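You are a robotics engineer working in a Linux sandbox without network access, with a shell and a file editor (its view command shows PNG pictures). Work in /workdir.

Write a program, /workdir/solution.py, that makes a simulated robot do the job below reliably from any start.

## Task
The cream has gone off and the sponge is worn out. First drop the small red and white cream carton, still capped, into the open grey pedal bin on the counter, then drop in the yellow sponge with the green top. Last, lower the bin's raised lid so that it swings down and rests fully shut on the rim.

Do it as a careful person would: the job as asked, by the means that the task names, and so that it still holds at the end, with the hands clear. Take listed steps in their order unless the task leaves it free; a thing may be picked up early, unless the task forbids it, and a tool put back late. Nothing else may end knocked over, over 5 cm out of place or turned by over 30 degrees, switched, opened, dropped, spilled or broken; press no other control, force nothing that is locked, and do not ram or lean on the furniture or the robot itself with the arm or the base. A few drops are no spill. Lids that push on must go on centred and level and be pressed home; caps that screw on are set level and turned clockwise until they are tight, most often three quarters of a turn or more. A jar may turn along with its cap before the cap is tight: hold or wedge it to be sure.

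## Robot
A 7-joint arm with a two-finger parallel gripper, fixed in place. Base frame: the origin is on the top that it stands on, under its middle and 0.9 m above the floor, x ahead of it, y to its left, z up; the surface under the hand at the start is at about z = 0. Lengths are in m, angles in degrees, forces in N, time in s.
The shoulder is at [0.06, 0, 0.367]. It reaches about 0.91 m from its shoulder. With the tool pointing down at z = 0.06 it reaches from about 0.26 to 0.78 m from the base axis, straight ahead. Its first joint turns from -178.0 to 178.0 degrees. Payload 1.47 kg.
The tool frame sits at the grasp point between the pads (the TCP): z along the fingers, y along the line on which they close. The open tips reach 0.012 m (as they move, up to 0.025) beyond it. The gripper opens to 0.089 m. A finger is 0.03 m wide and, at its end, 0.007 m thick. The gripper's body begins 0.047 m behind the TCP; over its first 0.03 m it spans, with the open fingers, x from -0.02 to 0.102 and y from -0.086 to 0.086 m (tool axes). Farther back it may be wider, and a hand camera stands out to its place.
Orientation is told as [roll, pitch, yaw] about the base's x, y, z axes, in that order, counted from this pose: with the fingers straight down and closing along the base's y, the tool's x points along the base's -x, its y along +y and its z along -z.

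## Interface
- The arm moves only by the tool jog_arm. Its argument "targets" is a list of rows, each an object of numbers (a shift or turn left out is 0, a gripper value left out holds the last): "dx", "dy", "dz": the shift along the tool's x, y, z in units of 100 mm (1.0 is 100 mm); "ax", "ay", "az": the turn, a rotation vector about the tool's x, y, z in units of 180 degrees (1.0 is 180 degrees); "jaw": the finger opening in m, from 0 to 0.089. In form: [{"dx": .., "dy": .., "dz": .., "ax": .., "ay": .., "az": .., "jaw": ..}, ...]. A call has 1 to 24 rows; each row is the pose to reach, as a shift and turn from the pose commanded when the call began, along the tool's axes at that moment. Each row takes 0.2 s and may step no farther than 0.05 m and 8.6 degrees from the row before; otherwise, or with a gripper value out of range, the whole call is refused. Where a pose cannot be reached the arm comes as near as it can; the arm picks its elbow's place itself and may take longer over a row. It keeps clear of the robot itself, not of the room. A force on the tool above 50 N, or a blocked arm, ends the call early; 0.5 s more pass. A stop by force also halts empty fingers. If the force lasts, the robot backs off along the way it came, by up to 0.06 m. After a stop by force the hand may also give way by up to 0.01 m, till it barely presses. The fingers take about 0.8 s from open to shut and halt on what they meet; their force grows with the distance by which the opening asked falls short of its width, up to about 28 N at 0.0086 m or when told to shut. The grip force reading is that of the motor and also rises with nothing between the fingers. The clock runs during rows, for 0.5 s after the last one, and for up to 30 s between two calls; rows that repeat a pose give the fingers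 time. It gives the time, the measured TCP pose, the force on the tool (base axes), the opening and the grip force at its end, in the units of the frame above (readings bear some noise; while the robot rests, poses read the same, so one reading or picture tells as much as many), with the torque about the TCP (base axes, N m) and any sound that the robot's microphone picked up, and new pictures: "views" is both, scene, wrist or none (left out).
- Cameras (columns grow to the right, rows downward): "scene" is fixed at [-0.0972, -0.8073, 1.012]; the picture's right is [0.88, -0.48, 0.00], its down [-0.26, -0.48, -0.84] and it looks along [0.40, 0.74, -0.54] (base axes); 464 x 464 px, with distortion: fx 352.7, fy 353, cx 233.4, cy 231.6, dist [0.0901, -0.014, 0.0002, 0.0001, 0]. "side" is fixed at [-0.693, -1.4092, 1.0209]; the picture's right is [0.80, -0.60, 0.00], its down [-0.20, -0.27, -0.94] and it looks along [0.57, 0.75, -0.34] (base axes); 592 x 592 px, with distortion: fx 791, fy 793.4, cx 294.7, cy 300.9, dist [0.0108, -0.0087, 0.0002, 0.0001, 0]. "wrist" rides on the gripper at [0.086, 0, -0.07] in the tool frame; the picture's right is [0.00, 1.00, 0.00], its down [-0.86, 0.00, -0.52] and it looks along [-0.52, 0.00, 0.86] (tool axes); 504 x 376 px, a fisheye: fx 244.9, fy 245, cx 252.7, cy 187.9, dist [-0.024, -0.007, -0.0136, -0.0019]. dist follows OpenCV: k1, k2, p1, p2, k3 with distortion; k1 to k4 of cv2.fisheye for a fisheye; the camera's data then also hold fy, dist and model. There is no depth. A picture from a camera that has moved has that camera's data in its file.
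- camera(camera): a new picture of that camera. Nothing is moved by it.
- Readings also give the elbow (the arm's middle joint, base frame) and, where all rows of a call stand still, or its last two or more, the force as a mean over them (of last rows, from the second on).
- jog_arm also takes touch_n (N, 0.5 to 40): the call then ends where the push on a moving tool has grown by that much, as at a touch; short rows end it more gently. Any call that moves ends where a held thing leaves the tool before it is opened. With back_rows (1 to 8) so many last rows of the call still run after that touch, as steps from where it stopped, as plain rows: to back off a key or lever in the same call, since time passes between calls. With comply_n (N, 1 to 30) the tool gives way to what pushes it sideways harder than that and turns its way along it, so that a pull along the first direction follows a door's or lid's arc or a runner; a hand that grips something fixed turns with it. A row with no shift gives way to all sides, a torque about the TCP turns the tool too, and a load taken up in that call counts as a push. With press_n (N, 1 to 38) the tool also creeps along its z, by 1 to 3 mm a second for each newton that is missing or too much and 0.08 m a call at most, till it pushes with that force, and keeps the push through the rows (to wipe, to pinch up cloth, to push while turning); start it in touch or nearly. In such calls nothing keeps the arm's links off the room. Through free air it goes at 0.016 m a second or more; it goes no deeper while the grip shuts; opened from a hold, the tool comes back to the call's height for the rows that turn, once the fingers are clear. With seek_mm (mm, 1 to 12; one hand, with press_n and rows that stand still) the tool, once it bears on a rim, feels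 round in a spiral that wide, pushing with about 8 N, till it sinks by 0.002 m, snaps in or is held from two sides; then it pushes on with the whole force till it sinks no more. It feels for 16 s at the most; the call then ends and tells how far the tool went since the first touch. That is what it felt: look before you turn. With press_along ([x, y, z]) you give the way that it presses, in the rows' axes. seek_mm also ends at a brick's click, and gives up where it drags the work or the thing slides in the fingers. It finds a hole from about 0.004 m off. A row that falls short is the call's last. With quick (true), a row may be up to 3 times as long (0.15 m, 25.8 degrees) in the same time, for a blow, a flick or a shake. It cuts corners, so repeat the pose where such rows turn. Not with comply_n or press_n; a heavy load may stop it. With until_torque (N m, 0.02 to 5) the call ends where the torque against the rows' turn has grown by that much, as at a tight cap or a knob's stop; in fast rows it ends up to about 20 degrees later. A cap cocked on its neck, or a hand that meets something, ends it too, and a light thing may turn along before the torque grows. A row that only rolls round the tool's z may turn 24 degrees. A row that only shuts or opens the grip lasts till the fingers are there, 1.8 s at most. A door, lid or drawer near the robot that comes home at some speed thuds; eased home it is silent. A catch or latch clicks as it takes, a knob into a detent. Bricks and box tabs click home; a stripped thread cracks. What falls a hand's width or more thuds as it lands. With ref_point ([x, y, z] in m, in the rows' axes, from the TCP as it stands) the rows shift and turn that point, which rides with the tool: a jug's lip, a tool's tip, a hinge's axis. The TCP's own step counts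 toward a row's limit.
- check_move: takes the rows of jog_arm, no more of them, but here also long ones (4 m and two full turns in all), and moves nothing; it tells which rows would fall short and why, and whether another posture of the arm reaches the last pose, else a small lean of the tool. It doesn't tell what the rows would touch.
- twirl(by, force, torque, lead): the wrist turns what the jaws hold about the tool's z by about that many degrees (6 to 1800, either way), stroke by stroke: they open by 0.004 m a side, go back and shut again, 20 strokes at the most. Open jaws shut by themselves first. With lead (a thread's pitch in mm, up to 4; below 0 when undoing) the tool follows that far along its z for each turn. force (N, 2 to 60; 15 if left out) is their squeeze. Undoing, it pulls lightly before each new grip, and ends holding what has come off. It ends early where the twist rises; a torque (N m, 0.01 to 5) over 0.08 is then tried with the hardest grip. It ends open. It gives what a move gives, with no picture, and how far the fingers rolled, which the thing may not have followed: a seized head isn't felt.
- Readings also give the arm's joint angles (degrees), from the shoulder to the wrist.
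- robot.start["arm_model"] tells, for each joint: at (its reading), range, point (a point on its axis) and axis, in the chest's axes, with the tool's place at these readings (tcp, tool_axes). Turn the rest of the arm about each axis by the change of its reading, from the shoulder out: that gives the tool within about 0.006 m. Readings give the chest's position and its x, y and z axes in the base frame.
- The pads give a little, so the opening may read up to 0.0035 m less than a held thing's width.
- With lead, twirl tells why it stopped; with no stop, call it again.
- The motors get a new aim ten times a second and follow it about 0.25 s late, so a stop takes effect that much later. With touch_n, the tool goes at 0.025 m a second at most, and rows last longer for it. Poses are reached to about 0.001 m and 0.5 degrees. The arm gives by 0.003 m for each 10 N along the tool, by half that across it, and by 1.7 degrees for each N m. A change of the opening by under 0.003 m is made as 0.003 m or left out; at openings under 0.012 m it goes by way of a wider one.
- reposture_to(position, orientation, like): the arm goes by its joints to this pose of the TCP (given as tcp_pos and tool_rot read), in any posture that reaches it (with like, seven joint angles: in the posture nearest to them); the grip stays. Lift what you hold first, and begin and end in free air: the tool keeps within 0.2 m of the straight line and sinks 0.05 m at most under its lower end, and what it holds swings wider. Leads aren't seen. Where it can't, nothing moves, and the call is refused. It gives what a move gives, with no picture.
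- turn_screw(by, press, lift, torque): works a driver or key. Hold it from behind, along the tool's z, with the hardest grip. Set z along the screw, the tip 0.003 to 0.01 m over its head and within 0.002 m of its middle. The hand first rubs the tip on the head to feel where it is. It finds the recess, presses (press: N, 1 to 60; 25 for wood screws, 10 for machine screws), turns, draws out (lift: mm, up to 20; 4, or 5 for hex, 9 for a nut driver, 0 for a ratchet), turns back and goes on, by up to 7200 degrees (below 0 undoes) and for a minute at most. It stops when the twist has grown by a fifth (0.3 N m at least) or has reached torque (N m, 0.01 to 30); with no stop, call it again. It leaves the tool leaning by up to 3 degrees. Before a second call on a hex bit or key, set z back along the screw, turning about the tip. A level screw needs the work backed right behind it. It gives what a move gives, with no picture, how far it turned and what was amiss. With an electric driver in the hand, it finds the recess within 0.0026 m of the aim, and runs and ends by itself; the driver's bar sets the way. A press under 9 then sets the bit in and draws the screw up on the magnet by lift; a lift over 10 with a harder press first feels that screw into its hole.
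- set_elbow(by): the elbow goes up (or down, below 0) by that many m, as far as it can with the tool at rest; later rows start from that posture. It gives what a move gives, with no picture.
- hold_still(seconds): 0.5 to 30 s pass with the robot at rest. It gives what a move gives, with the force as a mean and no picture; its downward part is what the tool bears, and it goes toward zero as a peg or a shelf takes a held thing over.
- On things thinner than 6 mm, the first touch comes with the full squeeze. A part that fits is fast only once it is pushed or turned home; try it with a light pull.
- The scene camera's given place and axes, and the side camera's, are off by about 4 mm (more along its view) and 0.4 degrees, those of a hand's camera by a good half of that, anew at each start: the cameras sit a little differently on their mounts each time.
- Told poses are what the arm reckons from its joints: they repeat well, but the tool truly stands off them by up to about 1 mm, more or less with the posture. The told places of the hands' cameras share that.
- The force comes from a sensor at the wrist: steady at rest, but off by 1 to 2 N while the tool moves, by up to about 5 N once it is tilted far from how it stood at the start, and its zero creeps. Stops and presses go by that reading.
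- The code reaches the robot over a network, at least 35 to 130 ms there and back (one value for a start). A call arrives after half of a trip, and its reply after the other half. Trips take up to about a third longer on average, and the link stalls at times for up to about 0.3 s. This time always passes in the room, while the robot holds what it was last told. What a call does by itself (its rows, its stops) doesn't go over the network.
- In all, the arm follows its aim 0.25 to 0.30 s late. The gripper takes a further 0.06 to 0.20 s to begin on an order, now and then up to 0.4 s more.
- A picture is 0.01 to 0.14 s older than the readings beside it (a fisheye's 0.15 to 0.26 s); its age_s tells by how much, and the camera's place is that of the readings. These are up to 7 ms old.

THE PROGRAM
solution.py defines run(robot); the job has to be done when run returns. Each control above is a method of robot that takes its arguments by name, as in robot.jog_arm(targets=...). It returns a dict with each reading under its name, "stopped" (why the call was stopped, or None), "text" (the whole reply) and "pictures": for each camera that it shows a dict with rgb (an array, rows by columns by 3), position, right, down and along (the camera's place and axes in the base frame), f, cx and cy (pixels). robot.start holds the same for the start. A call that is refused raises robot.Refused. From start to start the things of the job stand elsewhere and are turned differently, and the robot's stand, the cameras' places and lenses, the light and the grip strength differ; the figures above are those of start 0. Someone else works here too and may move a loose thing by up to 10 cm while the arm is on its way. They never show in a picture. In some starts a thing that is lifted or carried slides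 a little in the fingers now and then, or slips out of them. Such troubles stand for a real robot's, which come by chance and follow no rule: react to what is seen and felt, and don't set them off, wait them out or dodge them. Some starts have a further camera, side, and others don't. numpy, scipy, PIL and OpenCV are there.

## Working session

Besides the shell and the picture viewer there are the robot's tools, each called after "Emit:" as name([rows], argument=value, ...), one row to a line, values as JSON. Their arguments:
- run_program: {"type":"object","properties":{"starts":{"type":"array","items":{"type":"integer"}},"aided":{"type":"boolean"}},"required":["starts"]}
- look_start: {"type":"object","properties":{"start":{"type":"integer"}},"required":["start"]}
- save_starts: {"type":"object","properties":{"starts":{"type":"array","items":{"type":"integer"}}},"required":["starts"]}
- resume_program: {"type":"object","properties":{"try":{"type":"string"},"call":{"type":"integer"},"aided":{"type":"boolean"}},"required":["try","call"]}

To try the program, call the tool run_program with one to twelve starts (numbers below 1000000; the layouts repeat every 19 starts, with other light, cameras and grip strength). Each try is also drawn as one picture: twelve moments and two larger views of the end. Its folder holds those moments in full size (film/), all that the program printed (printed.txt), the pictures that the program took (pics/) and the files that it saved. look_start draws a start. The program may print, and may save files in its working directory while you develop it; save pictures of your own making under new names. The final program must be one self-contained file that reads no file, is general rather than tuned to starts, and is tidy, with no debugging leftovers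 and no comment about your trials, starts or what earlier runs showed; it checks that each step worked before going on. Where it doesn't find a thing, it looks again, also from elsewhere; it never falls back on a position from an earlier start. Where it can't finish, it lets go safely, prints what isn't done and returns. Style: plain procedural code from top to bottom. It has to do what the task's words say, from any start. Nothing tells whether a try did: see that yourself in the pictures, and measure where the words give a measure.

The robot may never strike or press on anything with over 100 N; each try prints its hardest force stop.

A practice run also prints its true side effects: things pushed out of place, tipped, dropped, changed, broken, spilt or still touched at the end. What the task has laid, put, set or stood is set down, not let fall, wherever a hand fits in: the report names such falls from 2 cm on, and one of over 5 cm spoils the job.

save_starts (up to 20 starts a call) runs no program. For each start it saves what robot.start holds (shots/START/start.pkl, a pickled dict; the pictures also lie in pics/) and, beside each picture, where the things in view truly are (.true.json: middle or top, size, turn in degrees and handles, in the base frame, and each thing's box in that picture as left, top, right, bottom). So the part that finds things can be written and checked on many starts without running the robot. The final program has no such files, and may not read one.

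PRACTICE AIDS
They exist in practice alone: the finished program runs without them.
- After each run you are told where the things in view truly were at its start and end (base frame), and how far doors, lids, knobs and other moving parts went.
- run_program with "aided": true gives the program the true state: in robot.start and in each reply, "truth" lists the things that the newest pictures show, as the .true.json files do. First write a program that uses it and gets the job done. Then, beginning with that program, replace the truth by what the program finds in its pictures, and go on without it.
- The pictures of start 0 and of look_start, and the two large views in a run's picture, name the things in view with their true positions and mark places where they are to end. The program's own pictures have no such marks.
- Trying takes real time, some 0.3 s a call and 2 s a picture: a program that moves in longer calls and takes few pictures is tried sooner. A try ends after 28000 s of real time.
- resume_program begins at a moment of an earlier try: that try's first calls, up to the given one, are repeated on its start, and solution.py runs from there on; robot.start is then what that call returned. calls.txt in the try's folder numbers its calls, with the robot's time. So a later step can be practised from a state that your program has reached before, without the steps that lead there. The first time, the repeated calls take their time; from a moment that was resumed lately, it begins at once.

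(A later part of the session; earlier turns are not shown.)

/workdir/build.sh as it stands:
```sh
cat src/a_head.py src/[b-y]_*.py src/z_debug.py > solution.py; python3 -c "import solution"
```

```bash
cd /workdir; cat src/f_move.py src/g_job.py src/z_debug.py
```

```text
# ---------------------------------------------------------------- moving and looking

def note(reply):
    """Keep the readings of a reply."""
    rot = Rotation.from_euler("xyz", reply["tool_rot"], degrees=True).as_matrix() @ TOOL_DOWN
    NOW.update(q=np.radians(reply["joint angles"]), pos=np.array(reply["tcp_pos"]), rot=rot, gap=reply["finger_gap"],
               grip=reply["gripper_force"], stopped=reply["stopped"])
    return reply


def look(robot, *cameras):
    return [make_view(robot.camera(camera=name)["pictures"][name], NOW["q"], NOW["gap"], NOW["load"]) for name in cameras]


def glide(robot, poses, jaw=None, step=0.02, **options):
    """Take the tool along straight lines through the poses; False if it was stopped on the way."""
    points, (last_pos, last_rot) = [], (NOW["pos"], NOW["rot"])
    for pos, rot in poses:
        twist = Rotation.from_matrix(rot @ last_rot.T).as_rotvec()
        rows = int(max(np.linalg.norm(pos - last_pos) / step, np.linalg.norm(twist) / (5 * step))) + 1
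        points += [(last_pos + k / rows * (pos - last_pos), turn(k / rows * twist) @ last_rot) for k in range(1, rows + 1)]
        last_pos, last_rot = pos, rot
    for first in range(0, len(points), 24):
        targets = []
        for pos, rot in points[first:first + 24]:
            row = np.r_[10 * (pos - NOW["pos"]) @ NOW["rot"], Rotation.from_matrix(NOW["rot"].T @ rot).as_rotvec() / np.pi]
            targets.append(dict(zip(("dx", "dy", "dz", "ax", "ay", "az"), row.tolist())))
            if jaw is not None:
                targets[-1]["jaw"] = jaw
        if note(robot.jog_arm(targets=targets, **options))["stopped"]:
            return False
    return np.linalg.norm(NOW["pos"] - last_pos) < 0.012


def set_jaw(robot, jaw):
    note(robot.jog_arm(targets=[{"jaw": float(jaw)}] * 3))


def let_go(robot):
    set_jaw(robot, OPEN)
    NOW["load"] = None


def slipped():
    return NOW["load"] is not None and NOW["gap"] < NOW["least gap"]


def joint_move(robot, q):
    """Go straight by the joints to a posture, in parts that keep the tool near straight lines."""
    start = NOW["q"]
    for parts in range(1, 9):
        fine = start + np.linspace(0, 1, 2 * parts + 1)[:, None] * (q - start)
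        path = link_frames(fine)[1][:, 7]
        ends = np.stack([path[:-1:2], path[2::2]])
        if (np.abs(q - start)[:6].max() / parts < 1.3 and np.linalg.norm(path[1::2] - ends.mean(0), axis=1).max() < 0.09
                and (ends[..., 2].min(0) - path[1::2, 2]).max() < 0.02):
            break
    for posture in fine[2::2]:
        pos, rot = tool_pose(posture)
        try:
            note(robot.reposture_to(position=pos.tolist(), like=np.degrees(posture).tolist(),
                                    orientation=Rotation.from_matrix(rot @ TOOL_DOWN).as_euler("xyz", degrees=True).tolist()))
        except robot.Refused:
            return False
        if NOW["stopped"] or effort(NOW["q"], posture) > 0.2 or slipped():
            return False
    return True


def travel(robot, goals, costs, params):
    """Go by a safe way to one of the goals and give its parameters, or None."""
    for _ in range(4 if len(goals) else 0):
        way, index = find_way(goals, costs, NOW["gap"], NOW["load"])
        if way is None:
            break
        if all(joint_move(robot, q) for q in way[1:]):
            return params[index][None]
        if NOW["stopped"] or slipped():
            break
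        costs = costs + (np.arange(len(goals)) == index)
    return None
# ---------------------------------------------------------------- finding things

def look_from(robot, target, distances, heights, dislike):
    travel(robot, *view_goals(np.array(target), distances, heights, dislike))
    return look(robot, "wrist")


def look_at_bin(robot, others=()):
    """Fit the bin and its lid anew from close by, trying other sides if need be; False if it doesn't show."""
    pose, tried = WORLD["bin"], []
    middle = np.array([*pose[:2], 0.37])

    def dislike(eye):
        way = unit(eye - middle)
        again = sum(np.maximum(0.25 - np.linalg.norm(eye - place, axis=1), 0) for place in tried)
        return (1.5 * np.maximum(way @ level(pose[2]), 0) + 3 * np.maximum(way[:, 2] - 0.8, 0) + 10 * again
                + 4 * np.abs(np.linalg.norm(eye - middle, axis=1) - 0.42))

    for attempt in range(4):
        views = look_from(robot, middle, (0.33, 0.6), (30, 75), dislike)
        tried.append(views[0]["position"])
        views += look(robot, *NOW["fixed cameras"]) if attempt else others
        near = None if attempt else pose if "bin views" in WORLD and pose[3] > 0 else pose[:2]
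        found, share = fit_bin(views, near, LID_ANGLES if WORLD.get("lid touched") else LID_ANGLES[:2])
        debug("bin", found, [share, bin_share(views[:1], found)])
        if share > BIN_SEEN:
            WORLD.update({"bin": found, "lid seen": True, "bin views": views})
            return True
    return False


def bin_has_moved(robot):
    """Whether new pictures show the bin or its lid elsewhere than they were last seen."""
    views, before = look(robot, "wrist", "scene"), WORLD["bin"]
    found, share = fit_bin(views, before)
    debug("bin", found, [share, bin_share(views, before)])
    tabs = [hinge + TAB_END * axes[:, 0] for hinge, axes in (lid_frame(before), lid_frame(found))]
    apart = np.linalg.norm(found[:2] - before[:2]) > 0.018 or np.linalg.norm(tabs[1] - tabs[0]) > 0.05
    if apart and share > max(BIN_SEEN, bin_share(views, before) + 0.15):
        WORLD["bin"] = found
        return True
    return False


def locate(views, name, least, near=None, lies=None):
    """Note where the thing is if the pictures show it; its axes are kept as like the former ones as its shape allows."""
    results = fit_thing(views, name, near, lies or LIES[name])
    debug(name, results[:2], least)
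    results = [result for result in results if result[0] > 0.15 and result[1] > least]
    if not results:
        return False
    middle, axes = results[0][2:]
    if name in WORLD:
        step = np.pi / 2 if name == "carton" and abs(axes[2, 2]) > 0.5 else np.pi
        options = yawed(np.arange(0, 6, step)) @ axes
        axes = options[(options * WORLD[name][1]).sum((1, 2)).argmax()]
    WORLD[name] = (middle, axes)
    return True


def survey(robot):
    """Find the bin and the counter's corner, and the two things as far as they are in view."""
    views = [make_view(picture, NOW["q"], NOW["gap"]) for picture in robot.start["pictures"].values()]
    pose, share = fit_bin(views)
    for bearing in np.radians([0, -50, 50, -100, 100]):
        debug("bin", pose, share)
        if share > BIN_SEEN:
            break
        perch = 0.25 * level(bearing) + 0.8 * UP
        views = look(robot, *NOW["fixed cameras"]) + look_from(
            robot, 0.55 * level(bearing) + 0.25 * UP, (0.55, 0.7), (50, 75), lambda eye: 10 * np.linalg.norm(eye - perch, axis=1))
        pose, share = fit_bin(views)
    if share <= BIN_SEEN:
        return False
    WORLD.update({"bin": pose, "lid seen": pose[3] > 0})
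    note_counter(views)
    if not look_at_bin(robot, views):
        return False
    note_counter(WORLD["bin views"])
    return True


def note_counter(views):
    WORLD["room"] = fit_room(views, WORLD["bin"])[0]
    debug("room", WORLD["room"])
    for name in SIZE:
        locate(views, name, 0.2, lies=[0])


def find(robot, name, last):
    """Look for the thing, from here and then from over the counter, beginning where it was last."""
    if locate(look(robot, "wrist", *NOW["fixed cameras"]), name, 0.55):
        return True
    x, y, bearing = WORLD["room"]
    spots = np.array([[inward, along, 0] for inward in (0.15, 0.5) for along in (0.12, 0.45, 0.8)]) @ yawed(bearing).T + [x, y, 0]
    spots = spots[np.linalg.norm(spots - last * [1, 1, 0], axis=1).argsort()]
    for spot in [last * [1, 1, 0], *spots]:
        def dislike(eye):
            hidden = behind_body(spot + 0.02 * UP, eye, WORLD["bin"]) | behind_lid(spot, eye, WORLD["bin"])
            return 2.0 * hidden + 3 * np.linalg.norm((eye - spot)[:, :2], axis=1)

        if locate(look_from(robot, spot, (0.42, 0.75), (45, 88), dislike), name, 0.55):
            return True
    return False


# ---------------------------------------------------------------- the job

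def pick(robot, name):
    """One try at taking the thing up; True if it is lifted. A thing that isn't where it was is forgotten."""
    params = travel(robot, *grasp_goals(name))
    if params is None:
        return False
    if not locate(look(robot, "wrist"), name, 0.5, WORLD[name][0]):
        WORLD["last"] = WORLD.pop(name)[0]
        return False
    pos, rot = (part[0] for part in grasp_pose(name, params))
    above, close = pos - hover(name) * rot[:, 2], pos - 0.07 * rot[:, 2]
    spare = along_line(NOW["q"], [(place, rot) for place in (close, pos, pos + LIFT * UP)], OPEN, None, [name, "counter"])[0]
    shift, twist = np.linalg.norm(above - NOW["pos"]), Rotation.from_matrix(rot @ NOW["rot"].T).magnitude()
    if shift > 0.04 or twist > 0.4 or (spare[0] < 0 and (shift > 0.006 or twist > 0.1)):
        return False
    if glide(robot, [(close, rot)]) and glide(robot, [(pos, rot)], touch_n=8):
        set_jaw(robot, GRIP[name][0])
        if NOW["gap"] > GRIP[name][1]:
            middle, axes = WORLD.pop(name)
            NOW.update({"load": load_balls(name, (middle - pos) @ rot, rot.T @ axes), "least gap": GRIP[name][1]})
            glide(robot, [(pos + LIFT * UP, rot)], step=0.015)
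            WORLD["taken from"] = NOW["q"], pos[2]
            return True
        let_go(robot)
    glide(robot, [(above, rot)])
    return False


def drop(robot, name):
    """Carry the load into the bin's mouth and let it fall; True once the fingers have come back empty."""
    for _ in range(4):
        if slipped() or WORLD["bin"][3] == 0:
            break
        params = travel(robot, *drop_goals(NOW["load"], NOW["gap"]))
        if slipped() or bin_has_moved(robot) or params is None:
            continue
        pos, rot = NOW["pos"], NOW["rot"]
        if glide(robot, [(pos - params[0, 5] * UP, rot)], touch_n=10) or slipped():
            set_jaw(robot, OPEN)
            glide(robot, [(pos, rot)], step=0.03)
            debug_look(robot)
            set_jaw(robot, GRIP[name][0])
            if NOW["gap"] < NOW["least gap"]:
                NOW["load"] = None
                return True
        glide(robot, [(pos, rot)])
    return False


def set_down(robot):
    """Put the load back where it was taken from, or on what lies below if there is no way back."""
    posture, height = WORLD["taken from"]
    travel(robot, posture[None], np.zeros(1), np.zeros(1))
    pos, rot = NOW["pos"], NOW["rot"]
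    if not slipped():
        glide(robot, [(pos * [1, 1, 0] + height * UP, rot)], touch_n=5)
    let_go(robot)
    glide(robot, [(NOW["pos"] - 0.06 * rot[:, 2], rot)])


def throw_away(robot, name):
    """Get the thing into the bin, taking it up again whenever it has been moved or has slipped."""
    fell_in = False
    for _ in range(12):
        if WORLD["bin"][3] == 0:
            swing_lid(robot, LID_OPEN - 0.02, tab_goals(np.linspace(0, LID_OPEN, 6)))
            look_at_bin(robot)
            continue
        if name not in WORLD and not find(robot, name, WORLD.get("last", np.array([*WORLD["bin"][:2], 0]))):
            return fell_in
        if NOW["gap"] < OPEN - 0.005:
            set_jaw(robot, OPEN)
        if not pick(robot, name):
            continue
        if drop(robot, name):
            return True
        if slipped():
            fell_in = np.linalg.norm(NOW["pos"][:2] - WORLD["bin"][:2]) < 0.2 and NOW["pos"][2] > BIN_HEIGHT
            let_go(robot)
        else:
            set_down(robot)
        WORLD["last"] = NOW["pos"]
    return False


def swing_lid(robot, end, goals):
    """One try at taking the lid by its tab and leading it to that angle."""
    set_jaw(robot, OPEN)
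    params = travel(robot, *goals)
    if params is None:
        return
    views = look(robot, "wrist")
    pose = climb(lambda p: bin_match(views + WORLD["bin views"], p, 1.5)[0], WORLD["bin"], [.006, .006, .04, 0])[0]
    pose = climb(lambda p: bin_match(views, p, 1.5, 40)[0] - ((p - pose)[:, :2] ** 2).sum(1) / 0.01 ** 2, pose, [.003, .003, 0, 0])[0]
    debug("bin", pose, bin_share(views, pose))
    if bin_share(views, pose) < 0.25:
        return
    WORLD.update({"bin": pose, "lid touched": True})
    poses = [(pos[0], rot[0]) for pos, rot in tab_poses(params, np.linspace(pose[3], end, 13))]
    pos, rot = poses[0]
    if np.linalg.norm(pos - 0.06 * rot[:, 2] - NOW["pos"]) > 0.025:
        return
    if glide(robot, [(pos - 0.04 * rot[:, 2], rot)]) and glide(robot, poses[:1], touch_n=3):
        debug_look(robot)
        set_jaw(robot, 0.06)
        if NOW["gap"] > 0.064 and glide(robot, poses[1:], step=0.012) and end > pose[3]:
            WORLD["bin"] = np.array([*pose[:3], LID_OPEN])
        set_jaw(robot, OPEN)
    glide(robot, [(NOW["pos"] - 0.06 * NOW["rot"][:, 2], NOW["rot"])])


def push_lid(robot, goals):
    """One try at swinging the lid past its balance with the fingertips; the hand then goes back the way it came."""
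    set_jaw(robot, 0)
    params = travel(robot, *goals)
    if bin_has_moved(robot) or params is None:
        return
    start = NOW["pos"], NOW["rot"]
    poses = [(pos[0], rot[0]) for pos, rot in push_poses(params, np.radians(np.arange(0, 43, 7)))]
    if glide(robot, poses[:1], touch_n=3) and glide(robot, poses[1:], step=0.01):
        glide(robot, poses[::-2], step=0.03)
    glide(robot, [start], step=0.03)
    WORLD["lid touched"] = True


def shut_lid(robot):
    """Nudge the lid over, or lead it down by its tab where there is no room behind it, till it is seen to be shut."""
    handicap = 1.0
    for attempt in range(6):
        seen = look_at_bin(robot, look(robot, "scene"))
        if seen and WORLD["bin"][3] == 0:
            return True
        if seen and attempt < 5:
            pushes, pinches = push_goals(), tab_goals(np.linspace(WORLD["bin"][3], 0, 6))
            debug("costs", [pushes[1].min(initial=99), pinches[1].min(initial=99)])
            if pushes[1].min(initial=99) < pinches[1].min(initial=99) + handicap:
                push_lid(robot, pushes)
                handicap -= 2
            else:
                swing_lid(robot, 0.02, pinches)
                handicap += 2
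    return False


def run(robot):
    load_arm(robot.start)
    note(robot.start)
    WORLD.clear()
    NOW.update({"load": None, "fixed cameras": [camera for camera in robot.start["pictures"] if camera != "wrist"]})
    ARM["eye"] = (np.array(robot.start["pictures"]["wrist"]["position"]) - NOW["pos"]) @ NOW["rot"]
    left = ["drop the carton into the bin", "drop the sponge into the bin", "shut the lid"]
    if survey(robot) and throw_away(robot, "carton"):
        left.pop(0)
        if throw_away(robot, "sponge"):
            left.pop(0)
            if shut_lid(robot):
                left.pop(0)
    print("Not done: " + ", ".join(left) if left else "The carton and the sponge are in the bin and its lid is shut.")


# ---- debug harness (development builds only)
import os, pickle, signal, sys, threading, time, traceback
np.set_printoptions(precision=3, suppress=True, linewidth=200)
_T = {}; _VIEWS = []; _t0 = time.time()
def _wrap(a): return (a + np.pi) % (2 * np.pi) - np.pi
def debug(what, value=None, extra=None):
    o = ''
    if what == 'bin' and 'pedal bin' in _T:
        b = _T['pedal bin']; o = 'err %s %.1f' % (((value[:2] - b['centre'][:2]) * 1000).round(), np.degrees(_wrap(value[2] - np.radians(b['yaw'] + 90))))
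    if what in SIZE:
        t = _T.get({'carton': 'heavy cream carton'}.get(what, what))
        if value and t: o = 'err %s' % ((value[0][2] - t['centre']) * 1000).round()
        if value and t: o += ' yaw %s' % t.get('yaw', '')
        value = ['%.2f %.2f %s yaw %.0f up %s' % (r[0], r[1], r[2], np.degrees(np.arctan2(r[3][1, 0], r[3][0, 0])), r[3][2].round()) for r in value]
    print('   #', what, value, '' if extra is None else np.round(extra, 2), o, flush=True)
def debug_look(robot): look(robot, 'wrist')
_make_view = make_view
def make_view(picture, q, jaw, load=None):
    _VIEWS.append((picture, q, jaw, load, dict(_T), dict(WORLD)))
    return _make_view(picture, q, jaw, load)
class _Logged:
    def __init__(s, r): s.r = r; s.start = r.start; s.Refused = r.Refused; s.n = 0
    def __getattr__(s, name):
        def call(**k):
            s.n += 1
            if time.time() - _t0 > 800: raise KeyboardInterrupt
            pred = None
            try: r = getattr(s.r, name)(**k)
            except s.r.Refused as e:
                print(s.n, name, 'REFUSED', e, np.round(k.get('like', 0)), flush=True); raise
            for t in r.get('truth') or []:
                if isinstance(t, dict): _T[t['name']] = t
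            if 'joint angles' in r:
                q = np.radians(r['joint angles']); ex = ''
                if name == 'reposture_to': ex = 'dev %.0f' % np.abs(np.array(k['like']) - r['joint angles']).max()
                if name == 'jog_arm':
                    p, R = tool_pose(q); ex = 'rows %d drift %.0f' % (len(k['targets']), np.degrees(np.abs(solve(p, R, NOW['q'])[0][0] - q).max()))
                snd = [l for l in r['text'].split('\n') if 'joints allow' not in l and l.split(':')[0] not in ('time_s','tcp_pos','tool_rot','ft_force','wrist_torque','finger_gap','gripper_force','joint angles','elbow','chest position','chest axes') and 'joints allow' not in l and 'mean' not in l and 'truth' not in l]
                print(s.n, name[:3], 't%.0f/%.0f' % (r['time_s'], time.time() - _t0), np.round(r['tcp_pos'], 3), 'F', np.round(r['ft_force']).astype(int), 'gap %.4f/%.0f' % (r['finger_gap'], r['gripper_force']), ex,
                      'cl %.3f' % clearance(q, r['finger_gap'], None, [*SIZE, 'counter'])[0], (r['stopped'] or '')[:70], *[x[:70] for x in snd if x != r['stopped'] and 'allow' not in x], flush=True)
            elif name == 'camera': print(s.n, 'cam', k['camera'], 'pic', len(_VIEWS), _T.get('pedal bin lid', {}).get('now', ''), flush=True)
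            return r
        return call
_run = run
def run(robot):
    timer = threading.Timer(900, lambda: os._exit(3)); timer.daemon = True; timer.start()
    for t in robot.start.get('truth') or []:
        if isinstance(t, dict): _T[t['name']] = t
    try: _run(_Logged(robot))
    except BaseException: traceback.print_exc(file=sys.stdout)
    pickle.dump((robot.start.get('arm_model'), _VIEWS), open('views.pkl', 'wb'))
    timer.cancel()
```

```bash
cd /workdir; nproc; sed -i 's/_t0 > 800/_t0 > 1400/; s/Timer(900/Timer(1500/' src/z_debug.py; sh build.sh; cat dev.py ed.py
```

```text
2
import glob,time,pickle,sys
exec(''.join(open(f).read() for f in sorted(glob.glob('/workdir/src/[a-y]_*.py'))))
from kin import load
from tab import truth
np.set_printoptions(precision=3,suppress=True,linewidth=200)
cv2.setNumThreads(1)
def true_bin(T):
    b=np.array(T['pedal bin']['centre']); return np.array([b[0],b[1],np.radians(T['pedal bin']['yaw']+90),np.radians(T['pedal bin lid']['now'])])
def start_views(s,names=('scene','side','wrist')):
    S=load(s); load_arm(S); q=np.radians(S['joint angles'])
    return [make_view(p,q,OPEN) for n,p in S['pictures'].items() if n in names]
def wrap(a): return (a+np.pi)%(2*np.pi)-np.pi
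STARTS=sorted((int(d.split('/')[-1]) for d in glob.glob('/workdir/shots/*')),key=lambda s:(s%19,s))
ROOMS={0:(45,.7),1:(0,.8),2:(90,.7),3:(0,.8),4:(90,.8),5:(135,.85),6:(0,.75),7:(135,.8),8:(45,.75),9:(45,.5),10:(0,.8),11:(135,.85),12:(0,.9),13:(0,.8),14:(0,.75),15:(0,.85),16:(0,.85),17:(135,.75),18:(0,.8)}
def true_room(s):
    b,w=ROOMS[s%19]; b=np.radians(b); return np.r_[(-.14*level(b)-w*level(b+np.pi/2))[:2],b]
def true_thing(t):
    if 'corners' in t:
        c=np.array(t['corners'])[:,:2]; e=[c[1]-c[0],c[2]-c[1]]; e=max(e,key=np.linalg.norm); return np.r_[t['centre'][:2],np.arctan2(e[1],e[0])]
    return np.r_[t['centre'][:2],np.radians(t['yaw'])]
def true_world(s):
    T=truth(s); WORLD.clear(); WORLD.update(room=true_room(s),bin=true_bin(T))
    for n,k in (('carton','heavy cream carton'),('sponge','sponge')):
        if k in T: m,a=resting(n,true_thing(T[k])[None],0); WORLD[n]=(m[0],a[0])
def thing_err(n,r,tr):
    per=np.pi/2 if n=='carton' else np.pi
    a=np.arctan2(r[3][1,0],r[3][0,0])-np.arctan2(tr[1][1,0],tr[1][0,0]); a=(a+per/2)%per-per/2
    return '%s %4.0f sc %.2f sh %.2f'%(((r[2]-tr[0])*1000).round(),np.degrees(a),r[0],r[1])

from PIL import Image, ImageDraw
from crop import mont
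_RUNS={}
def run_views(run):
    if run not in _RUNS: _RUNS[run]=pickle.load(open(f'/workdir/runs/{run}/views.pkl','rb'))
    am,V=_RUNS[run]; load_arm({'arm_model':am,'chest position':[0,0,0.367]}); return V
def rv(run,i):
    p,q,jaw,ld,T,W=run_views(run)[i]; v=make_view(p,q,jaw,ld)
    WORLD.clear(); WORLD.update(W); v['T']=T; v['q']=q; return v
def show(v,label='',g=0.6,pts=None,size=(504,376)):
    im=Image.fromarray((255*(v['rgb']/255.)**g).astype('uint8')); d=ImageDraw.Draw(im)
    if pts is not None:
        px,ok=project(v,pts)
        for u in px[ok]: d.ellipse([u[0]-.8,u[1]-.8,u[0]+.8,u[1]+.8],fill=(0,255,255))
    im=im.resize(size); ImageDraw.Draw(im).text((4,4),str(label),fill=(255,255,0)); return im
def bin_pts(v,pose):
    return np.vstack([body_outline(v['position'],pose[None],24)[0][0],lid_outline(pose[None],24)[0][0]])
def sub(p,a,b,n=1):
    p='/workdir/src/'+p; s=open(p).read(); assert a in s,(p,a); open(p,'w').write(s.replace(a,b) if n==0 else s.replace(a,b,n))
def between(p,a,b,new):
    p='/workdir/src/'+p; s=open(p).read(); i=s.index(a); j=s.index(b,i) if b else len(s); open(p,'w').write(s[:i]+new+s[j:])
```

Emit:
run_program(starts=[9,16,3,4,7,14], aided=true)

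```text
start 9: the program ran to its end; ended at 236 s after 98 calls; force stops 0; side effects: sponge on the floor; picture: runs/007_start9/film.png
truly, at the start (base frame, m): heavy cream carton middle [0.223, 0.252, 0.067], turned -158.0 degrees; pedal bin middle [0.382, -0.013, 0.173], turned 43.0 degrees; sponge middle [0.216, -0.128, 0.016]; pedal bin lid middle [0.382, -0.013, 0.363], turned to -0.0 degrees (shut 0.0, open 94.0)
truly, at the end (base frame, m): pedal bin middle [0.36, -0.011, 0.173], turned 32.0 degrees; pedal bin lid middle [0.36, -0.012, 0.363], turned to -0.0 degrees (shut 0.0, open 94.0)
truly, parts that move: pedal bin lid turns from 0 (shut) to 94 (open) degrees: -0 at the start, -0 to 81.5 on the way, -0 at the end; pedal turns from 0 (shut) to 6 (open) degrees: -0 at the start, -0 to -0 on the way, -0 at the end; kitchen scale tare button slides from 0 (shut) to 2 (open) mm: -0 at the start, -0 to -0 on the way, -0 at the end; dial turns from 0 (shut) to 355 (open) degrees: 0 at the start, 0 to 0 on the way, 0 at the end
2 -2  8] gap 0.0279/11 rows 3 drift 0 cl 0.020 
80 jog t179/299 [ 0.213 -0.129  0.106] F [ 0 -1  0] gap 0.0267/5 rows 5 drift 1 cl 0.019 
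81 rep t183/316 [ 0.316 -0.234  0.436] F [0 0 0] gap 0.0261/3 dev 1 cl 0.053 
82 jog t185/321 [ 0.316 -0.234  0.435] F [0 0 0] gap 0.0885/0 rows 3 drift 0 cl 0.031  heard: thud, thud
83 cam wrist pic 23 76.9
84 cam scene pic 24 76.9
   # sponge ['0.23 0.20 [ 0.358 -0.406  0.016] yaw 144 up [ 0.  0. -1.]', '0.23 0.20 [ 0.385 -0.362  0.016] yaw 45 up [ 0.  0. -1.]'] 0.55 err [ 312. -142.  864.] yaw 
85 rep t190/334 [ 0.284 -0.241  0.421] F [0 0 0] gap 0.0885/0 dev 2 cl 0.051 
86 cam wrist pic 25 76.9
   # sponge ['0.26 0.23 [ 0.329 -0.436  0.016] yaw 171 up [ 0.  0. -1.]', '0.23 0.20 [ 0.382 -0.367  0.016] yaw 52 up [ 0.  0. -1.]'] 0.55 err [ 283. -172.  864.] yaw 
87 rep t194/342 [ 0.261 -0.262  0.41 ] F [0 0 0] gap 0.0885/0 dev 0 cl 0.051 
88 cam wrist pic 26 76.9
   # sponge ['0.32 0.27 [ 0.323 -0.423  0.016] yaw 44 up [ 0.  0. -1.]', '0.24 0.22 [ 0.19  -0.455  0.016] yaw 43 up [ 0.  0. -1.]'] 0.55 err [ 277. -159.  864.] yaw 
89 rep t198/349 [ 0.436 -0.057  0.44 ] F [0 0 0] gap 0.0885/0 dev 0 cl 0.064 
90 cam wrist pic 27 76.9
   # sponge ['0.14 0.16 [ 0.319 -0.418  0.016] yaw 54 up [ 0.  0. -1.]', '0.12 0.14 [ 0.339 -0.402  0.016] yaw 34 up [ 0.  0. -1.]'] 0.55 err [ 273. -154.  864.] yaw 
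91 rep t201/355 [ 0.279 -0.049  0.509] F [0 0 0] gap 0.0885/0 dev 1 cl 0.060 
92 rep t203/357 [ 0.066 -0.075  0.532] F [0 0 0] gap 0.0885/0 dev 32 cl 0.037 
93 rep t204/358 [ 0.088 -0.086  0.509] F [0 0 0] gap 0.0885/0 dev 2 cl 0.064 
94 cam wrist pic 28 76.9
   # sponge ['0.39 0.42 [ 0.088 -0.356  0.016] yaw 137 up [ 0.  0. -1.]', '0.38 0.43 [ 0.117 -0.399  0.016] yaw 151 up [ 0.  0. -1.]'] 0.55 err [ 42. -92. 864.] yaw 
95 rep t210/368 [0.073 0.066 0.522] F [ 0 -1  0] gap 0.0885/0 dev 184 cl -0.055  heard: thud
96 cam wrist pic 29 -0.0
   # sponge ['0.42 0.47 [ 0.043 -0.325  0.016] yaw 45 up [ 0.  0. -1.]', '0.41 0.47 [ 0.072 -0.343  0.016] yaw 144 up [ 0.  0. -1.]'] 0.55 err [ -3. -61. 864.] yaw 
97 cam wrist pic 30 -0.0
   # sponge ['0.43 0.51 [ 0.081 -0.385  0.016] yaw 150 up [ 0.  0. -1.]', '0.42 0.50 [ 0.103 -0.387  0.016] yaw 163 up [ 0.  0. -1.]'] 0.55 err [  35. -121.  864.] yaw 
98 cam wrist pic 31 -0.0
   # sponge ['0.42 0.49 [ 0.079 -0.383  0.016] yaw 150 up [ 0.  0. -1.]', '0.41 0.48 [ 0.098 -0.389  0.016] yaw 166 up [ 0.  0. -1.]'] 0.55 err [  33. -119.  864.] yaw 
Not done: drop the sponge into the bin, shut the lid

start 16: the program ran to its end; ended at 116 s after 54 calls; force stops 0; side effects: none; picture: runs/007_start16/film.png
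truly, at the start (base frame, m): heavy cream carton middle [0.173, -0.344, 0.067], turned -176.0 degrees; pedal bin middle [0.194, -0.641, 0.173], turned -175.0 degrees; sponge middle [-0.014, -0.534, 0.016]; pedal bin lid middle [0.207, -0.788, 0.474], turned to 94.0 degrees (shut 0.0, open 94.0); lid middle [0.6, -0.296, 0.357], turned -82.0 degrees
truly, at the end (base frame, m): heavy cream carton middle [0.19, -0.656, 0.091], turned -100.0 degrees; pedal bin middle [0.194, -0.631, 0.173], turned -174.0 degrees; sponge middle [0.193, -0.562, 0.057]; pedal bin lid middle [0.194, -0.63, 0.363], turned to -0.0 degrees (shut 0.0, open 94.0); lid middle [0.19, -0.656, 0.155], turned -100.0 degrees
truly, parts that move: pedal bin lid turns from 0 (shut) to 94 (open) degrees: 94 at the start, -0 to 94 on the way, -0 at the end; pedal turns from 0 (shut) to 6 (open) degrees: -0 at the start, -0 to -0 on the way, -0 at the end; dish cupboard drawer slides from 0 (shut) to 465 (open) mm: -0 at the start, -0 to -0 on the way, -0 at the end; dial turns from 0 (shut) to 355 (open) degrees: 0 at the start, 0 to 0 on the way, 0 at the end
9] F [0 0 0] gap 0.0884/0 rows 4 drift 0 cl 0.040 
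25 jog t61/129 [-0.018 -0.532  0.033] F [0 1 6] gap 0.0300/16 rows 3 drift 0 cl 0.043 
26 jog t63/135 [-0.018 -0.53   0.096] F [0 0 0] gap 0.0290/14 rows 5 drift 1 cl 0.050 
27 rep t66/152 [-0.027 -0.658  0.429] F [0 0 0] gap 0.0290/14 dev 2 cl 0.064 
28 rep t67/156 [ 0.179 -0.646  0.413] F [0 0 0] gap 0.0290/14 dev 1 cl 0.052 
29 cam wrist pic 9 94.0
30 cam scene pic 10 94.0
   # bin [ 0.198 -0.646  4.788  1.641] [0.73 0.55] err [ 4. -5.] -0.7
31 jog t72/176 [ 0.178 -0.646  0.336] F [0 0 0] gap 0.0290/14 rows 4 drift 0 cl 0.031 
32 jog t74/182 [ 0.178 -0.646  0.336] F [0 0 0] gap 0.0888/0 rows 3 drift 0 cl 0.031  heard: thud
33 jog t75/185 [ 0.179 -0.645  0.411] F [0 0 0] gap 0.0888/0 rows 3 drift 0 cl 0.052 
34 cam wrist pic 11 94.0
35 jog t77/189 [ 0.179 -0.645  0.412] F [0 0 0] gap 0.0248/0 rows 3 drift 0 cl 0.052 
36 cam scene pic 12 94.0
37 rep t80/194 [ 0.047 -0.511  0.63 ] F [0 0 0] gap 0.0248/0 dev 2 cl 0.064 
38 cam wrist pic 13 94.0
   # bin [ 0.187 -0.64   4.825  1.641] [0.7 0.8] err [-7.  1.] 1.4
   # costs [np.float64(6.432044711002191), np.float64(1.3846010798828718)]  
39 jog t88/208 [ 0.047 -0.511  0.63 ] F [0 0 0] gap 0.0888/0 rows 3 drift 0 cl 0.064 
40 reposture_to REFUSED it found no way there; nothing moved [-73.  24.  -9.  59.  -1.  41.   5.]
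41 rep t90/211 [ 0.064 -0.651  0.604] F [0 1 0] gap 0.0888/0 dev 1 cl 0.069 
42 rep t93/214 [ 0.197 -0.731  0.649] F [0 1 0] gap 0.0888/0 dev 5 cl 0.043 
43 cam wrist pic 14 94.0
   # bin [ 0.193 -0.638  4.823  1.641] 0.71 err [-1.  3.] 1.3
44 jog t95/218 [ 0.205 -0.746  0.638] F [0 1 0] gap 0.0888/0 rows 2 drift 0 cl 0.023 
45 jog t97/220 [ 0.209 -0.781  0.616] F [0 1 0] gap 0.0888/0 rows 3 drift 0 cl -0.003 
46 cam wrist pic 15 94.0
47 jog t99/225 [ 0.206 -0.781  0.617] F [-4  2  1] gap 0.0759/28 rows 3 drift 0 cl -0.011 
48 jog t104/235 [ 0.188 -0.577  0.538] F [ 0 -2  0] gap 0.0752/28 rows 24 drift 4 cl 0.072 
49 jog t110/247 [ 0.178 -0.496  0.372] F [ 0  4 15] gap 0.0742/28 rows 23 drift 1 cl 0.016  heard: thud
50 jog t112/250 [ 0.178 -0.496  0.372] F [0 2 0] gap 0.0888/0 rows 3 drift 0 cl 0.019 
51 jog t113/252 [ 0.172 -0.443  0.394] F [0 1 0] gap 0.0888/0 rows 3 drift 4 cl 0.037 
52 cam scene pic 16 -0.0
53 rep t116/256 [ 0.156 -0.434  0.496] F [ 0  2 -1] gap 0.0888/0 dev 9 cl 0.044 
54 cam wrist pic 17 -0.0
   # bin [ 0.195 -0.633  4.808  0.   ] [0.66 0.71] err [ 1. -2.] -0.5
The carton and the sponge are in the bin and its lid is shut.

start 3: the program ran to its end; ended at 125 s after 58 calls; force stops 0; side effects: none; picture: runs/007_start3/film.png
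truly, at the start (base frame, m): heavy cream carton middle [0.147, -0.205, 0.067], turned 153.0 degrees; pedal bin middle [0.198, -0.588, 0.173], turned 12.0 degrees; sponge middle [0.023, -0.212, 0.016]; pedal bin lid middle [0.167, -0.443, 0.474], turned to 94.0 degrees (shut 0.0, open 94.0); cinnamon jar middle [0.6, -0.246, 0.312], turned -82.0 degrees
truly, at the end (base frame, m): heavy cream carton middle [0.221, -0.587, 0.091], turned -173.0 degrees; pedal bin middle [0.198, -0.588, 0.173], turned 12.0 degrees; sponge middle [0.153, -0.592, 0.074]; pedal bin lid middle [0.198, -0.589, 0.363], turned to -0.0 degrees (shut 0.0, open 94.0)
truly, parts that move: pedal bin lid turns from 0 (shut) to 94 (open) degrees: 94 at the start, -0 to 94 on the way, -0 at the end; dial turns from 0 (shut) to 355 (open) degrees: 0 at the start, 0 to 0 on the way, 0 at the end; slow cooker dial turns from 0 (shut) to 180 (open) degrees: 0 at the start, 0 to 0 on the way, 0 at the end; pedal turns from 0 (shut) to 6 (open) degrees: -0 at the start, -0 to -0 on the way, -0 at the end
ows 2 drift 3 cl 0.039 
29 jog t66/130 [ 0.025 -0.213  0.035] F [ 1  0 -1] gap 0.0888/0 rows 4 drift 4 cl 0.011 
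30 jog t68/143 [ 0.024 -0.215  0.038] F [ 0  0 10] gap 0.0300/15 rows 3 drift 0 cl 0.028 
31 jog t70/152 [ 0.025 -0.212  0.103] F [ 0  0 -1] gap 0.0276/9 rows 5 drift 27 cl 0.044 
32 rep t75/173 [-0.013 -0.382  0.373] F [ 1 -1 -1] gap 0.0268/6 dev 1 cl 0.039 
33 rep t76/180 [-0.05  -0.594  0.418] F [ 0  0 -1] gap 0.0268/7 dev 2 cl 0.077 
34 rep t79/189 [ 0.186 -0.606  0.434] F [ 1 -1 -2] gap 0.0268/6 dev 1 cl 0.042 
35 cam wrist pic 9 94.0
36 cam scene pic 10 94.0
   # bin [ 0.198 -0.587  1.788  1.641] [0.66 0.51] err [0. 1.] 0.4
37 jog t84/210 [ 0.187 -0.607  0.375] F [ 0 -1 -2] gap 0.0268/7 rows 3 drift 0 cl 0.033 
38 jog t86/215 [ 0.187 -0.607  0.374] F [ 0 -1 -1] gap 0.0888/0 rows 3 drift 0 cl 0.032  heard: thud
39 jog t87/217 [ 0.185 -0.606  0.434] F [ 0 -1 -2] gap 0.0888/0 rows 2 drift 0 cl 0.042 
40 cam wrist pic 11 94.0
41 jog t89/220 [ 0.186 -0.606  0.434] F [ 0 -1 -2] gap 0.0248/0 rows 3 drift 0 cl 0.042 
42 cam scene pic 12 94.0
43 rep t92/225 [-0.027 -0.585  0.588] F [ 0 -2 -2] gap 0.0248/0 dev 1 cl 0.112 
44 cam wrist pic 13 94.0
   # bin [ 0.199 -0.586  1.779  1.641] [0.65 0.69] err [1. 2.] -0.1
   # costs [np.float64(-0.20503341255916507), np.float64(3.7987573745429364)]  
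45 jog t102/242 [-0.028 -0.584  0.589] F [ 0 -2 -2] gap 0.0000/23 rows 3 drift 0 cl 0.121 
46 rep t104/246 [ 0.118 -0.368  0.663] F [-1  0 -1] gap 0.0000/22 dev 14 cl 0.066 
47 rep t106/249 [ 0.085 -0.367  0.65 ] F [ 0 -1 -2] gap 0.0000/23 dev 40 cl -0.030 
48 rep t108/251 [ 0.139 -0.338  0.605] F [-1  0  0] gap 0.0000/22 dev 0 cl 0.003 
49 rep t110/253 [ 0.169 -0.332  0.651] F [-2  0  1] gap 0.0000/23 dev 2 cl 0.039 
50 cam wrist pic 14 94.0
51 cam scene pic 15 94.0
   # bin [ 0.198 -0.585  1.788  1.641] [0.55 0.47] err [-0.  3.] 0.4
52 jog t114/261 [ 0.164 -0.377  0.599] F [-2 -1  1] gap 0.0000/23 rows 4 drift 1 cl 0.031 
53 jog t118/268 [ 0.201 -0.548  0.589] F [-2  0  1] gap 0.0000/23 rows 19 drift 1 cl -0.004 
54 jog t121/271 [ 0.164 -0.378  0.598] F [-2  0  0] gap 0.0000/23 rows 7 drift 4 cl 0.031  heard: thud
55 jog t122/273 [ 0.17  -0.332  0.651] F [-2  0  1] gap 0.0000/23 rows 3 drift 0 cl 0.034 
56 cam scene pic 16 -0.0
57 rep t125/279 [ 0.288 -0.359  0.577] F [-2 -1  1] gap 0.0000/22 dev 0 cl 0.037 
58 cam wrist pic 17 -0.0
   # bin [ 0.199 -0.586  1.789  0.   ] [0.59 0.67] err [1. 2.] 0.5
The carton and the sponge are in the bin and its lid is shut.

start 4: the program ran to its end; ended at 133 s after 65 calls; force stops 0; side effects: none; picture: runs/007_start4/film.png
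truly, at the start (base frame, m): heavy cream carton middle [0.375, 0.133, 0.067], turned -12.0 degrees; pedal bin middle [0.661, 0.215, 0.173], turned 159.0 degrees; sponge middle [0.531, -0.009, 0.016]; pedal bin lid middle [0.608, 0.077, 0.474], turned to 94.0 degrees (shut 0.0, open 94.0); lid middle [0.375, 0.133, 0.131], turned -12.0 degrees; slow cooker dial middle [-0.15, 0.204, 0.043], turned to 0.0 degrees (shut 0.0, open 180.0)
truly, at the end (base frame, m): heavy cream carton middle [0.621, 0.177, 0.086], turned -39.0 degrees; pedal bin middle [0.661, 0.215, 0.173], turned 159.0 degrees; sponge middle [0.681, 0.234, 0.074]; pedal bin lid middle [0.661, 0.216, 0.363], turned to -0.0 degrees (shut 0.0, open 94.0)
truly, parts that move: pedal bin lid turns from 0 (shut) to 94 (open) degrees: 94 at the start, -0 to 94 on the way, -0 at the end; slow cooker dial turns from 0 (shut) to 180 (open) degrees: 0 at the start, 0 to 0 on the way, 0 at the end; dial turns from 0 (shut) to 355 (open) degrees: 0 at the start, 0 to 0 on the way, 0 at the end; dish cupboard drawer slides from 0 (shut) to 465 (open) mm: -0 at the start, -0 to -0 on the way, -0 at the end; pedal turns from 0 (shut) to 6 (open) degrees: -0 at the start, -0 to -0 on the way, -0 at the end
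e ['5.09 1.00 [ 0.528 -0.008  0.016] yaw 170 up [0. 0. 1.]', '5.09 1.00 [ 0.528 -0.008  0.016] yaw 170 up [0. 0. 1.]'] 0.5 err [-3.  1.  0.] yaw 
36 jog t74/173 [ 0.527 -0.008  0.099] F [0 1 0] gap 0.0887/0 rows 2 drift 0 cl 0.055 
37 jog t77/177 [ 0.527 -0.008  0.028] F [0 1 0] gap 0.0887/0 rows 4 drift 1 cl 0.054 
38 jog t79/183 [ 0.529 -0.008  0.031] F [-1  1  6] gap 0.0328/14 rows 3 drift 0 cl 0.063 
39 jog t80/193 [ 0.526 -0.009  0.096] F [0 1 0] gap 0.0295/14 rows 5 drift 1 cl 0.063 
40 rep t86/214 [0.503 0.012 0.57 ] F [0 0 0] gap 0.0295/15 dev 2 cl 0.063 
41 rep t88/222 [0.495 0.101 0.804] F [0 3 1] gap 0.0295/14 dev 1 cl 0.043 
42 rep t89/230 [0.657 0.224 0.422] F [0 2 1] gap 0.0295/14 dev 0 cl 0.050 
43 cam wrist pic 13 94.0
44 cam scene pic 14 94.0
   # bin [0.665 0.214 4.336 1.641] [0.62 0.39] err [ 4. -1.] -0.6
45 jog t94/248 [0.656 0.224 0.345] F [0 2 1] gap 0.0295/14 rows 4 drift 0 cl 0.031 
46 jog t96/253 [0.656 0.224 0.345] F [0 2 1] gap 0.0887/0 rows 3 drift 0 cl 0.029  heard: thud
47 jog t97/255 [0.657 0.223 0.421] F [0 2 0] gap 0.0887/0 rows 3 drift 0 cl 0.050 
48 cam wrist pic 15 94.0
49 jog t99/259 [0.657 0.224 0.422] F [0 2 1] gap 0.0253/0 rows 3 drift 0 cl 0.050 
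50 cam scene pic 16 94.0
51 rep t102/264 [0.514 0.384 0.611] F [1 3 1] gap 0.0253/0 dev 3 cl 0.105 
52 cam wrist pic 17 94.0
   # bin [0.664 0.217 4.334 1.641] [0.79 0.9 ] err [3. 2.] -0.7
   # costs [np.float64(-0.23746828145358267), np.float64(99.0)]  
53 jog t112/286 [0.515 0.384 0.61 ] F [1 3 1] gap 0.0000/17 rows 3 drift 0 cl 0.105 
54 rep t114/289 [0.6   0.13  0.719] F [0 3 2] gap 0.0000/18 dev 1 cl 0.077 
55 rep t116/292 [0.549 0.005 0.66 ] F [0 1 0] gap 0.0000/18 dev 0 cl 0.069 
56 cam wrist pic 18 94.0
57 cam scene pic 19 94.0
   # bin [0.659 0.21  4.338 1.641] [0.64 0.36] err [-2. -5.] -0.5
58 jog t120/300 [0.582 0.02  0.601] F [0 1 1] gap 0.0000/18 rows 4 drift 1 cl 0.032 
59 jog t125/309 [0.648 0.184 0.595] F [0 1 0] gap 0.0000/17 rows 24 drift 0 cl 0.003 
60 jog t128/313 [0.583 0.02  0.6  ] F [0 1 0] gap 0.0000/18 rows 8 drift 0 cl 0.032  heard: thud
61 jog t129/314 [0.549 0.005 0.659] F [1 1 0] gap 0.0000/18 rows 3 drift 1 cl 0.070 
62 cam scene pic 20 -0.0
63 rep t131/319 [ 0.524 -0.027  0.672] F [0 2 0] gap 0.0000/18 dev 2 cl 0.099 
64 rep t133/322 [0.506 0.307 0.643] F [1 1 0] gap 0.0000/18 dev 2 cl 0.052 
65 cam wrist pic 21 -0.0
   # bin [0.66  0.218 4.324 0.   ] [0.77 0.84] err [-1.  3.] -1.2
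The carton and the sponge are in the bin and its lid is shut.

start 7: the program ran to its end; ended at 121 s after 56 calls; force stops 0; side effects: none; picture: runs/007_start7/film.png
truly, at the start (base frame, m): heavy cream carton middle [0.067, 0.255, 0.067], turned -122.0 degrees; pedal bin middle [0.26, 0.559, 0.173], turned 44.0 degrees; sponge middle [0.308, 0.184, 0.016]; pedal bin lid middle [0.157, 0.665, 0.474], turned to 94.0 degrees (shut 0.0, open 94.0)
truly, at the end (base frame, m): heavy cream carton middle [0.281, 0.614, 0.09], turned -122.0 degrees; pedal bin middle [0.26, 0.559, 0.173], turned 44.0 degrees; sponge middle [0.222, 0.503, 0.069]; pedal bin lid middle [0.261, 0.558, 0.363], turned to -0.0 degrees (shut 0.0, open 94.0)
truly, parts that move: pedal bin lid turns from 0 (shut) to 94 (open) degrees: 94 at the start, -0 to 94 on the way, -0 at the end; pedal turns from 0 (shut) to 6 (open) degrees: -0 at the start, -0 to -0 on the way, -0 at the end; dish cupboard drawer slides from 0 (shut) to 465 (open) mm: -0 at the start, -0 to -0 on the way, -0 at the end; slow cooker dial turns from 0 (shut) to 180 (open) degrees: 0 at the start, 0 to 0 on the way, 0 at the end; dial turns from 0 (shut) to 355 (open) degrees: 0 at the start, 0 to 0 on the way, 0 at the end
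0
   # sponge ['5.24 1.00 [0.308 0.184 0.016] yaw 19 up [0. 0. 1.]', '5.08 0.96 [0.312 0.185 0.016] yaw 27 up [0. 0. 1.]'] 0.5 err [ 0. -0.  0.] yaw 
27 jog t62/131 [0.308 0.182 0.099] F [0 0 0] gap 0.0883/0 rows 2 drift 1 cl 0.064 
28 jog t66/135 [0.308 0.185 0.028] F [0 0 0] gap 0.0883/0 rows 4 drift 2 cl 0.060 
29 jog t68/145 [0.309 0.186 0.031] F [ 0 -1  8] gap 0.0305/16 rows 3 drift 0 cl 0.063 
30 jog t70/152 [0.307 0.182 0.095] F [0 0 0] gap 0.0292/15 rows 5 drift 2 cl 0.063 
31 rep t73/164 [0.422 0.483 0.487] F [0 0 0] gap 0.0289/14 dev 1 cl 0.065 
32 rep t74/170 [0.249 0.565 0.411] F [0 0 0] gap 0.0289/14 dev 2 cl 0.060 
33 cam wrist pic 11 94.0
34 cam scene pic 12 94.0
   # bin [0.257 0.562 2.364 1.641] [0.71 0.42] err [-3.  3.] 1.4
35 jog t80/194 [0.249 0.564 0.323] F [0 0 0] gap 0.0289/14 rows 5 drift 0 cl 0.029 
36 jog t81/199 [0.249 0.564 0.322] F [0 0 0] gap 0.0888/0 rows 3 drift 0 cl 0.029 
37 jog t83/202 [0.25  0.565 0.411] F [0 0 0] gap 0.0888/0 rows 3 drift 0 cl 0.041 
38 cam wrist pic 13 94.0
39 jog t86/207 [0.25  0.565 0.411] F [0 0 0] gap 0.0248/0 rows 3 drift 0 cl 0.061 
40 cam scene pic 14 94.0
41 rep t89/212 [0.352 0.411 0.639] F [0 0 0] gap 0.0248/0 dev 6 cl 0.060 
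42 cam wrist pic 15 94.0
   # bin [0.266 0.551 2.342 1.641] [0.73 0.81] err [ 6. -8.] 0.2
   # costs [np.float64(0.7048140372600334), np.float64(1.1137152502540837)]  
43 jog t98/227 [0.352 0.411 0.639] F [0 0 0] gap 0.0000/23 rows 3 drift 0 cl 0.060 
44 rep t99/230 [0.332 0.504 0.645] F [0 0 0] gap 0.0000/22 dev 1 cl 0.049 
45 rep t101/232 [0.261 0.598 0.737] F [-1  0  0] gap 0.0000/22 dev 0 cl 0.036 
46 rep t103/234 [0.081 0.639 0.654] F [0 0 0] gap 0.0000/23 dev 3 cl 0.023 
47 cam wrist pic 16 94.0
48 cam scene pic 17 94.0
   # bin [0.272 0.557 2.349 1.641] [0.49 0.41] err [12. -2.] 0.6
49 jog t108/243 [0.099 0.676 0.6  ] F [-1  0  0] gap 0.0000/22 rows 4 drift 1 cl 0.026 
50 jog t113/252 [0.23  0.544 0.59 ] F [0 0 0] gap 0.0000/23 rows 24 drift 4 cl 0.090  heard: thud
51 jog t116/255 [0.102 0.677 0.6  ] F [-1  0  0] gap 0.0000/22 rows 10 drift 112 cl 0.022 
52 jog t117/257 [0.081 0.639 0.654] F [0 0 0] gap 0.0000/23 rows 3 drift 1 cl 0.017 
53 cam scene pic 18 -0.0
54 rep t119/262 [0.113 0.659 0.731] F [-1  0  0] gap 0.0000/22 dev 1 cl 0.073 
55 rep t121/264 [0.289 0.414 0.654] F [0 0 0] gap 0.0000/23 dev 4 cl 0.064 
56 cam wrist pic 19 -0.0
   # bin [0.258 0.551 2.368 0.   ] [0.68 0.81] err [-2. -8.] 1.7
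The carton and the sponge are in the bin and its lid is shut.

start 14: the program ran to its end; ended at 115 s after 53 calls; force stops 0; side effects: none; picture: runs/007_start14/film.png
truly, at the start (base frame, m): heavy cream carton middle [0.327, -0.317, 0.067], turned 161.0 degrees; pedal bin middle [0.226, -0.536, 0.173], turned 170.0 degrees; sponge middle [0.098, -0.275, 0.016]; pedal bin lid middle [0.2, -0.682, 0.474], turned to 94.0 degrees (shut 0.0, open 94.0); lid middle [0.6, -0.196, 0.357], turned -82.0 degrees; cinnamon jar middle [0.6, -0.196, 0.312], turned -82.0 degrees
truly, at the end (base frame, m): heavy cream carton middle [0.229, -0.533, 0.091], turned 130.0 degrees; pedal bin middle [0.226, -0.536, 0.173], turned 170.0 degrees; sponge middle [0.156, -0.558, 0.072]; pedal bin lid middle [0.226, -0.535, 0.363], turned to -0.0 degrees (shut 0.0, open 94.0)
truly, parts that move: pedal bin lid turns from 0 (shut) to 94 (open) degrees: 94 at the start, -0 to 94 on the way, -0 at the end; dial turns from 0 (shut) to 355 (open) degrees: 0 at the start, 0 to 0 on the way, 0 at the end; pedal turns from 0 (shut) to 6 (open) degrees: -0 at the start, -0 to -0 on the way, -0 at the end; kitchen scale tare button slides from 0 (shut) to 2 (open) mm: -0 at the start, -0 to -0 on the way, -0 at the end
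94 -0.275  0.016] yaw 24 up [0. 0. 1.]', '4.46 0.86 [ 0.099 -0.276  0.016] yaw 45 up [0. 0. 1.]'] 0.5 err [-4. -0.  0.] yaw 
25 jog t60/112 [ 0.094 -0.276  0.099] F [0 0 0] gap 0.0884/0 rows 2 drift 1 cl 0.058 
26 jog t64/118 [ 0.095 -0.275  0.028] F [0 0 0] gap 0.0884/0 rows 4 drift 8 cl 0.056 
27 jog t67/128 [ 0.095 -0.275  0.03 ] F [0 0 8] gap 0.0304/18 rows 3 drift 0 cl 0.063 
28 jog t69/134 [ 0.094 -0.274  0.096] F [0 0 0] gap 0.0297/15 rows 5 drift 14 cl 0.055 
29 rep t72/146 [ 0.026 -0.44   0.25 ] F [0 0 0] gap 0.0297/15 dev 2 cl 0.046 
30 rep t73/152 [ 0.007 -0.476  0.394] F [ 1  0 -1] gap 0.0297/14 dev 1 cl 0.055 
31 rep t75/159 [ 0.222 -0.532  0.414] F [0 0 0] gap 0.0297/14 dev 0 cl 0.032 
32 cam wrist pic 9 94.0
33 cam scene pic 10 94.0
   # bin [ 0.227 -0.536  4.547  1.641] [0.51 0.49] err [ 1. -0.] 0.6
34 jog t81/183 [ 0.221 -0.533  0.302] F [0 0 0] gap 0.0297/15 rows 6 drift 0 cl 0.024 
35 jog t83/189 [ 0.221 -0.533  0.302] F [0 0 0] gap 0.0889/0 rows 3 drift 0 cl 0.025  heard: thud, thud
36 jog t84/192 [ 0.222 -0.532  0.414] F [0 0 0] gap 0.0889/0 rows 4 drift 1 cl 0.033 
37 cam wrist pic 11 94.0
38 jog t86/195 [ 0.222 -0.532  0.414] F [0 0 0] gap 0.0249/0 rows 3 drift 0 cl 0.033 
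39 cam scene pic 12 94.0
40 rep t89/200 [ 0.048 -0.479  0.631] F [0 0 0] gap 0.0249/0 dev 1 cl 0.086 
41 cam wrist pic 13 94.0
   # bin [ 0.221 -0.536  4.535  1.641] [0.65 0.64] err [-5.  0.] -0.2
   # costs [np.float64(1.8101153479761727), np.float64(1.1211446017967868)]  
42 jog t97/215 [ 0.047 -0.478  0.632] F [0 0 0] gap 0.0000/22 rows 3 drift 0 cl 0.086 
43 rep t98/217 [-0.017 -0.51   0.709] F [ 0  1 -1] gap 0.0000/23 dev 1 cl 0.039 
44 rep t100/220 [ 0.004 -0.664  0.522] F [ 0  1 -1] gap 0.0000/22 dev 8 cl 0.041 
45 cam wrist pic 14 94.0
46 cam scene pic 15 94.0
   # bin [ 0.218 -0.534  4.569  1.641] [0.54 0.43] err [-8.  2.] 1.8
47 jog t105/228 [ 0.068 -0.691  0.51 ] F [ 0  1 -1] gap 0.0000/23 rows 4 drift 0 cl 0.009 
48 jog t109/234 [ 0.089 -0.573  0.51 ] F [ 0  1 -1] gap 0.0000/23 rows 17 drift 1 cl 0.049 
49 jog t111/237 [ 0.068 -0.691  0.51 ] F [ 1  1 -1] gap 0.0000/23 rows 7 drift 3 cl 0.009  heard: thud
50 jog t112/239 [ 0.005 -0.664  0.523] F [ 1  1 -1] gap 0.0000/22 rows 3 drift 0 cl 0.040 
51 cam scene pic 16 -0.0
52 rep t115/244 [ 0.032 -0.478  0.637] F [ 0  0 -1] gap 0.0000/22 dev 1 cl 0.066 
53 cam wrist pic 17 -0.0
   # bin [ 0.225 -0.532  4.521  0.   ] [0.7  0.72] err [-1.  4.] -1.0
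The carton and the sponge are in the bin and its lid is shut.
```

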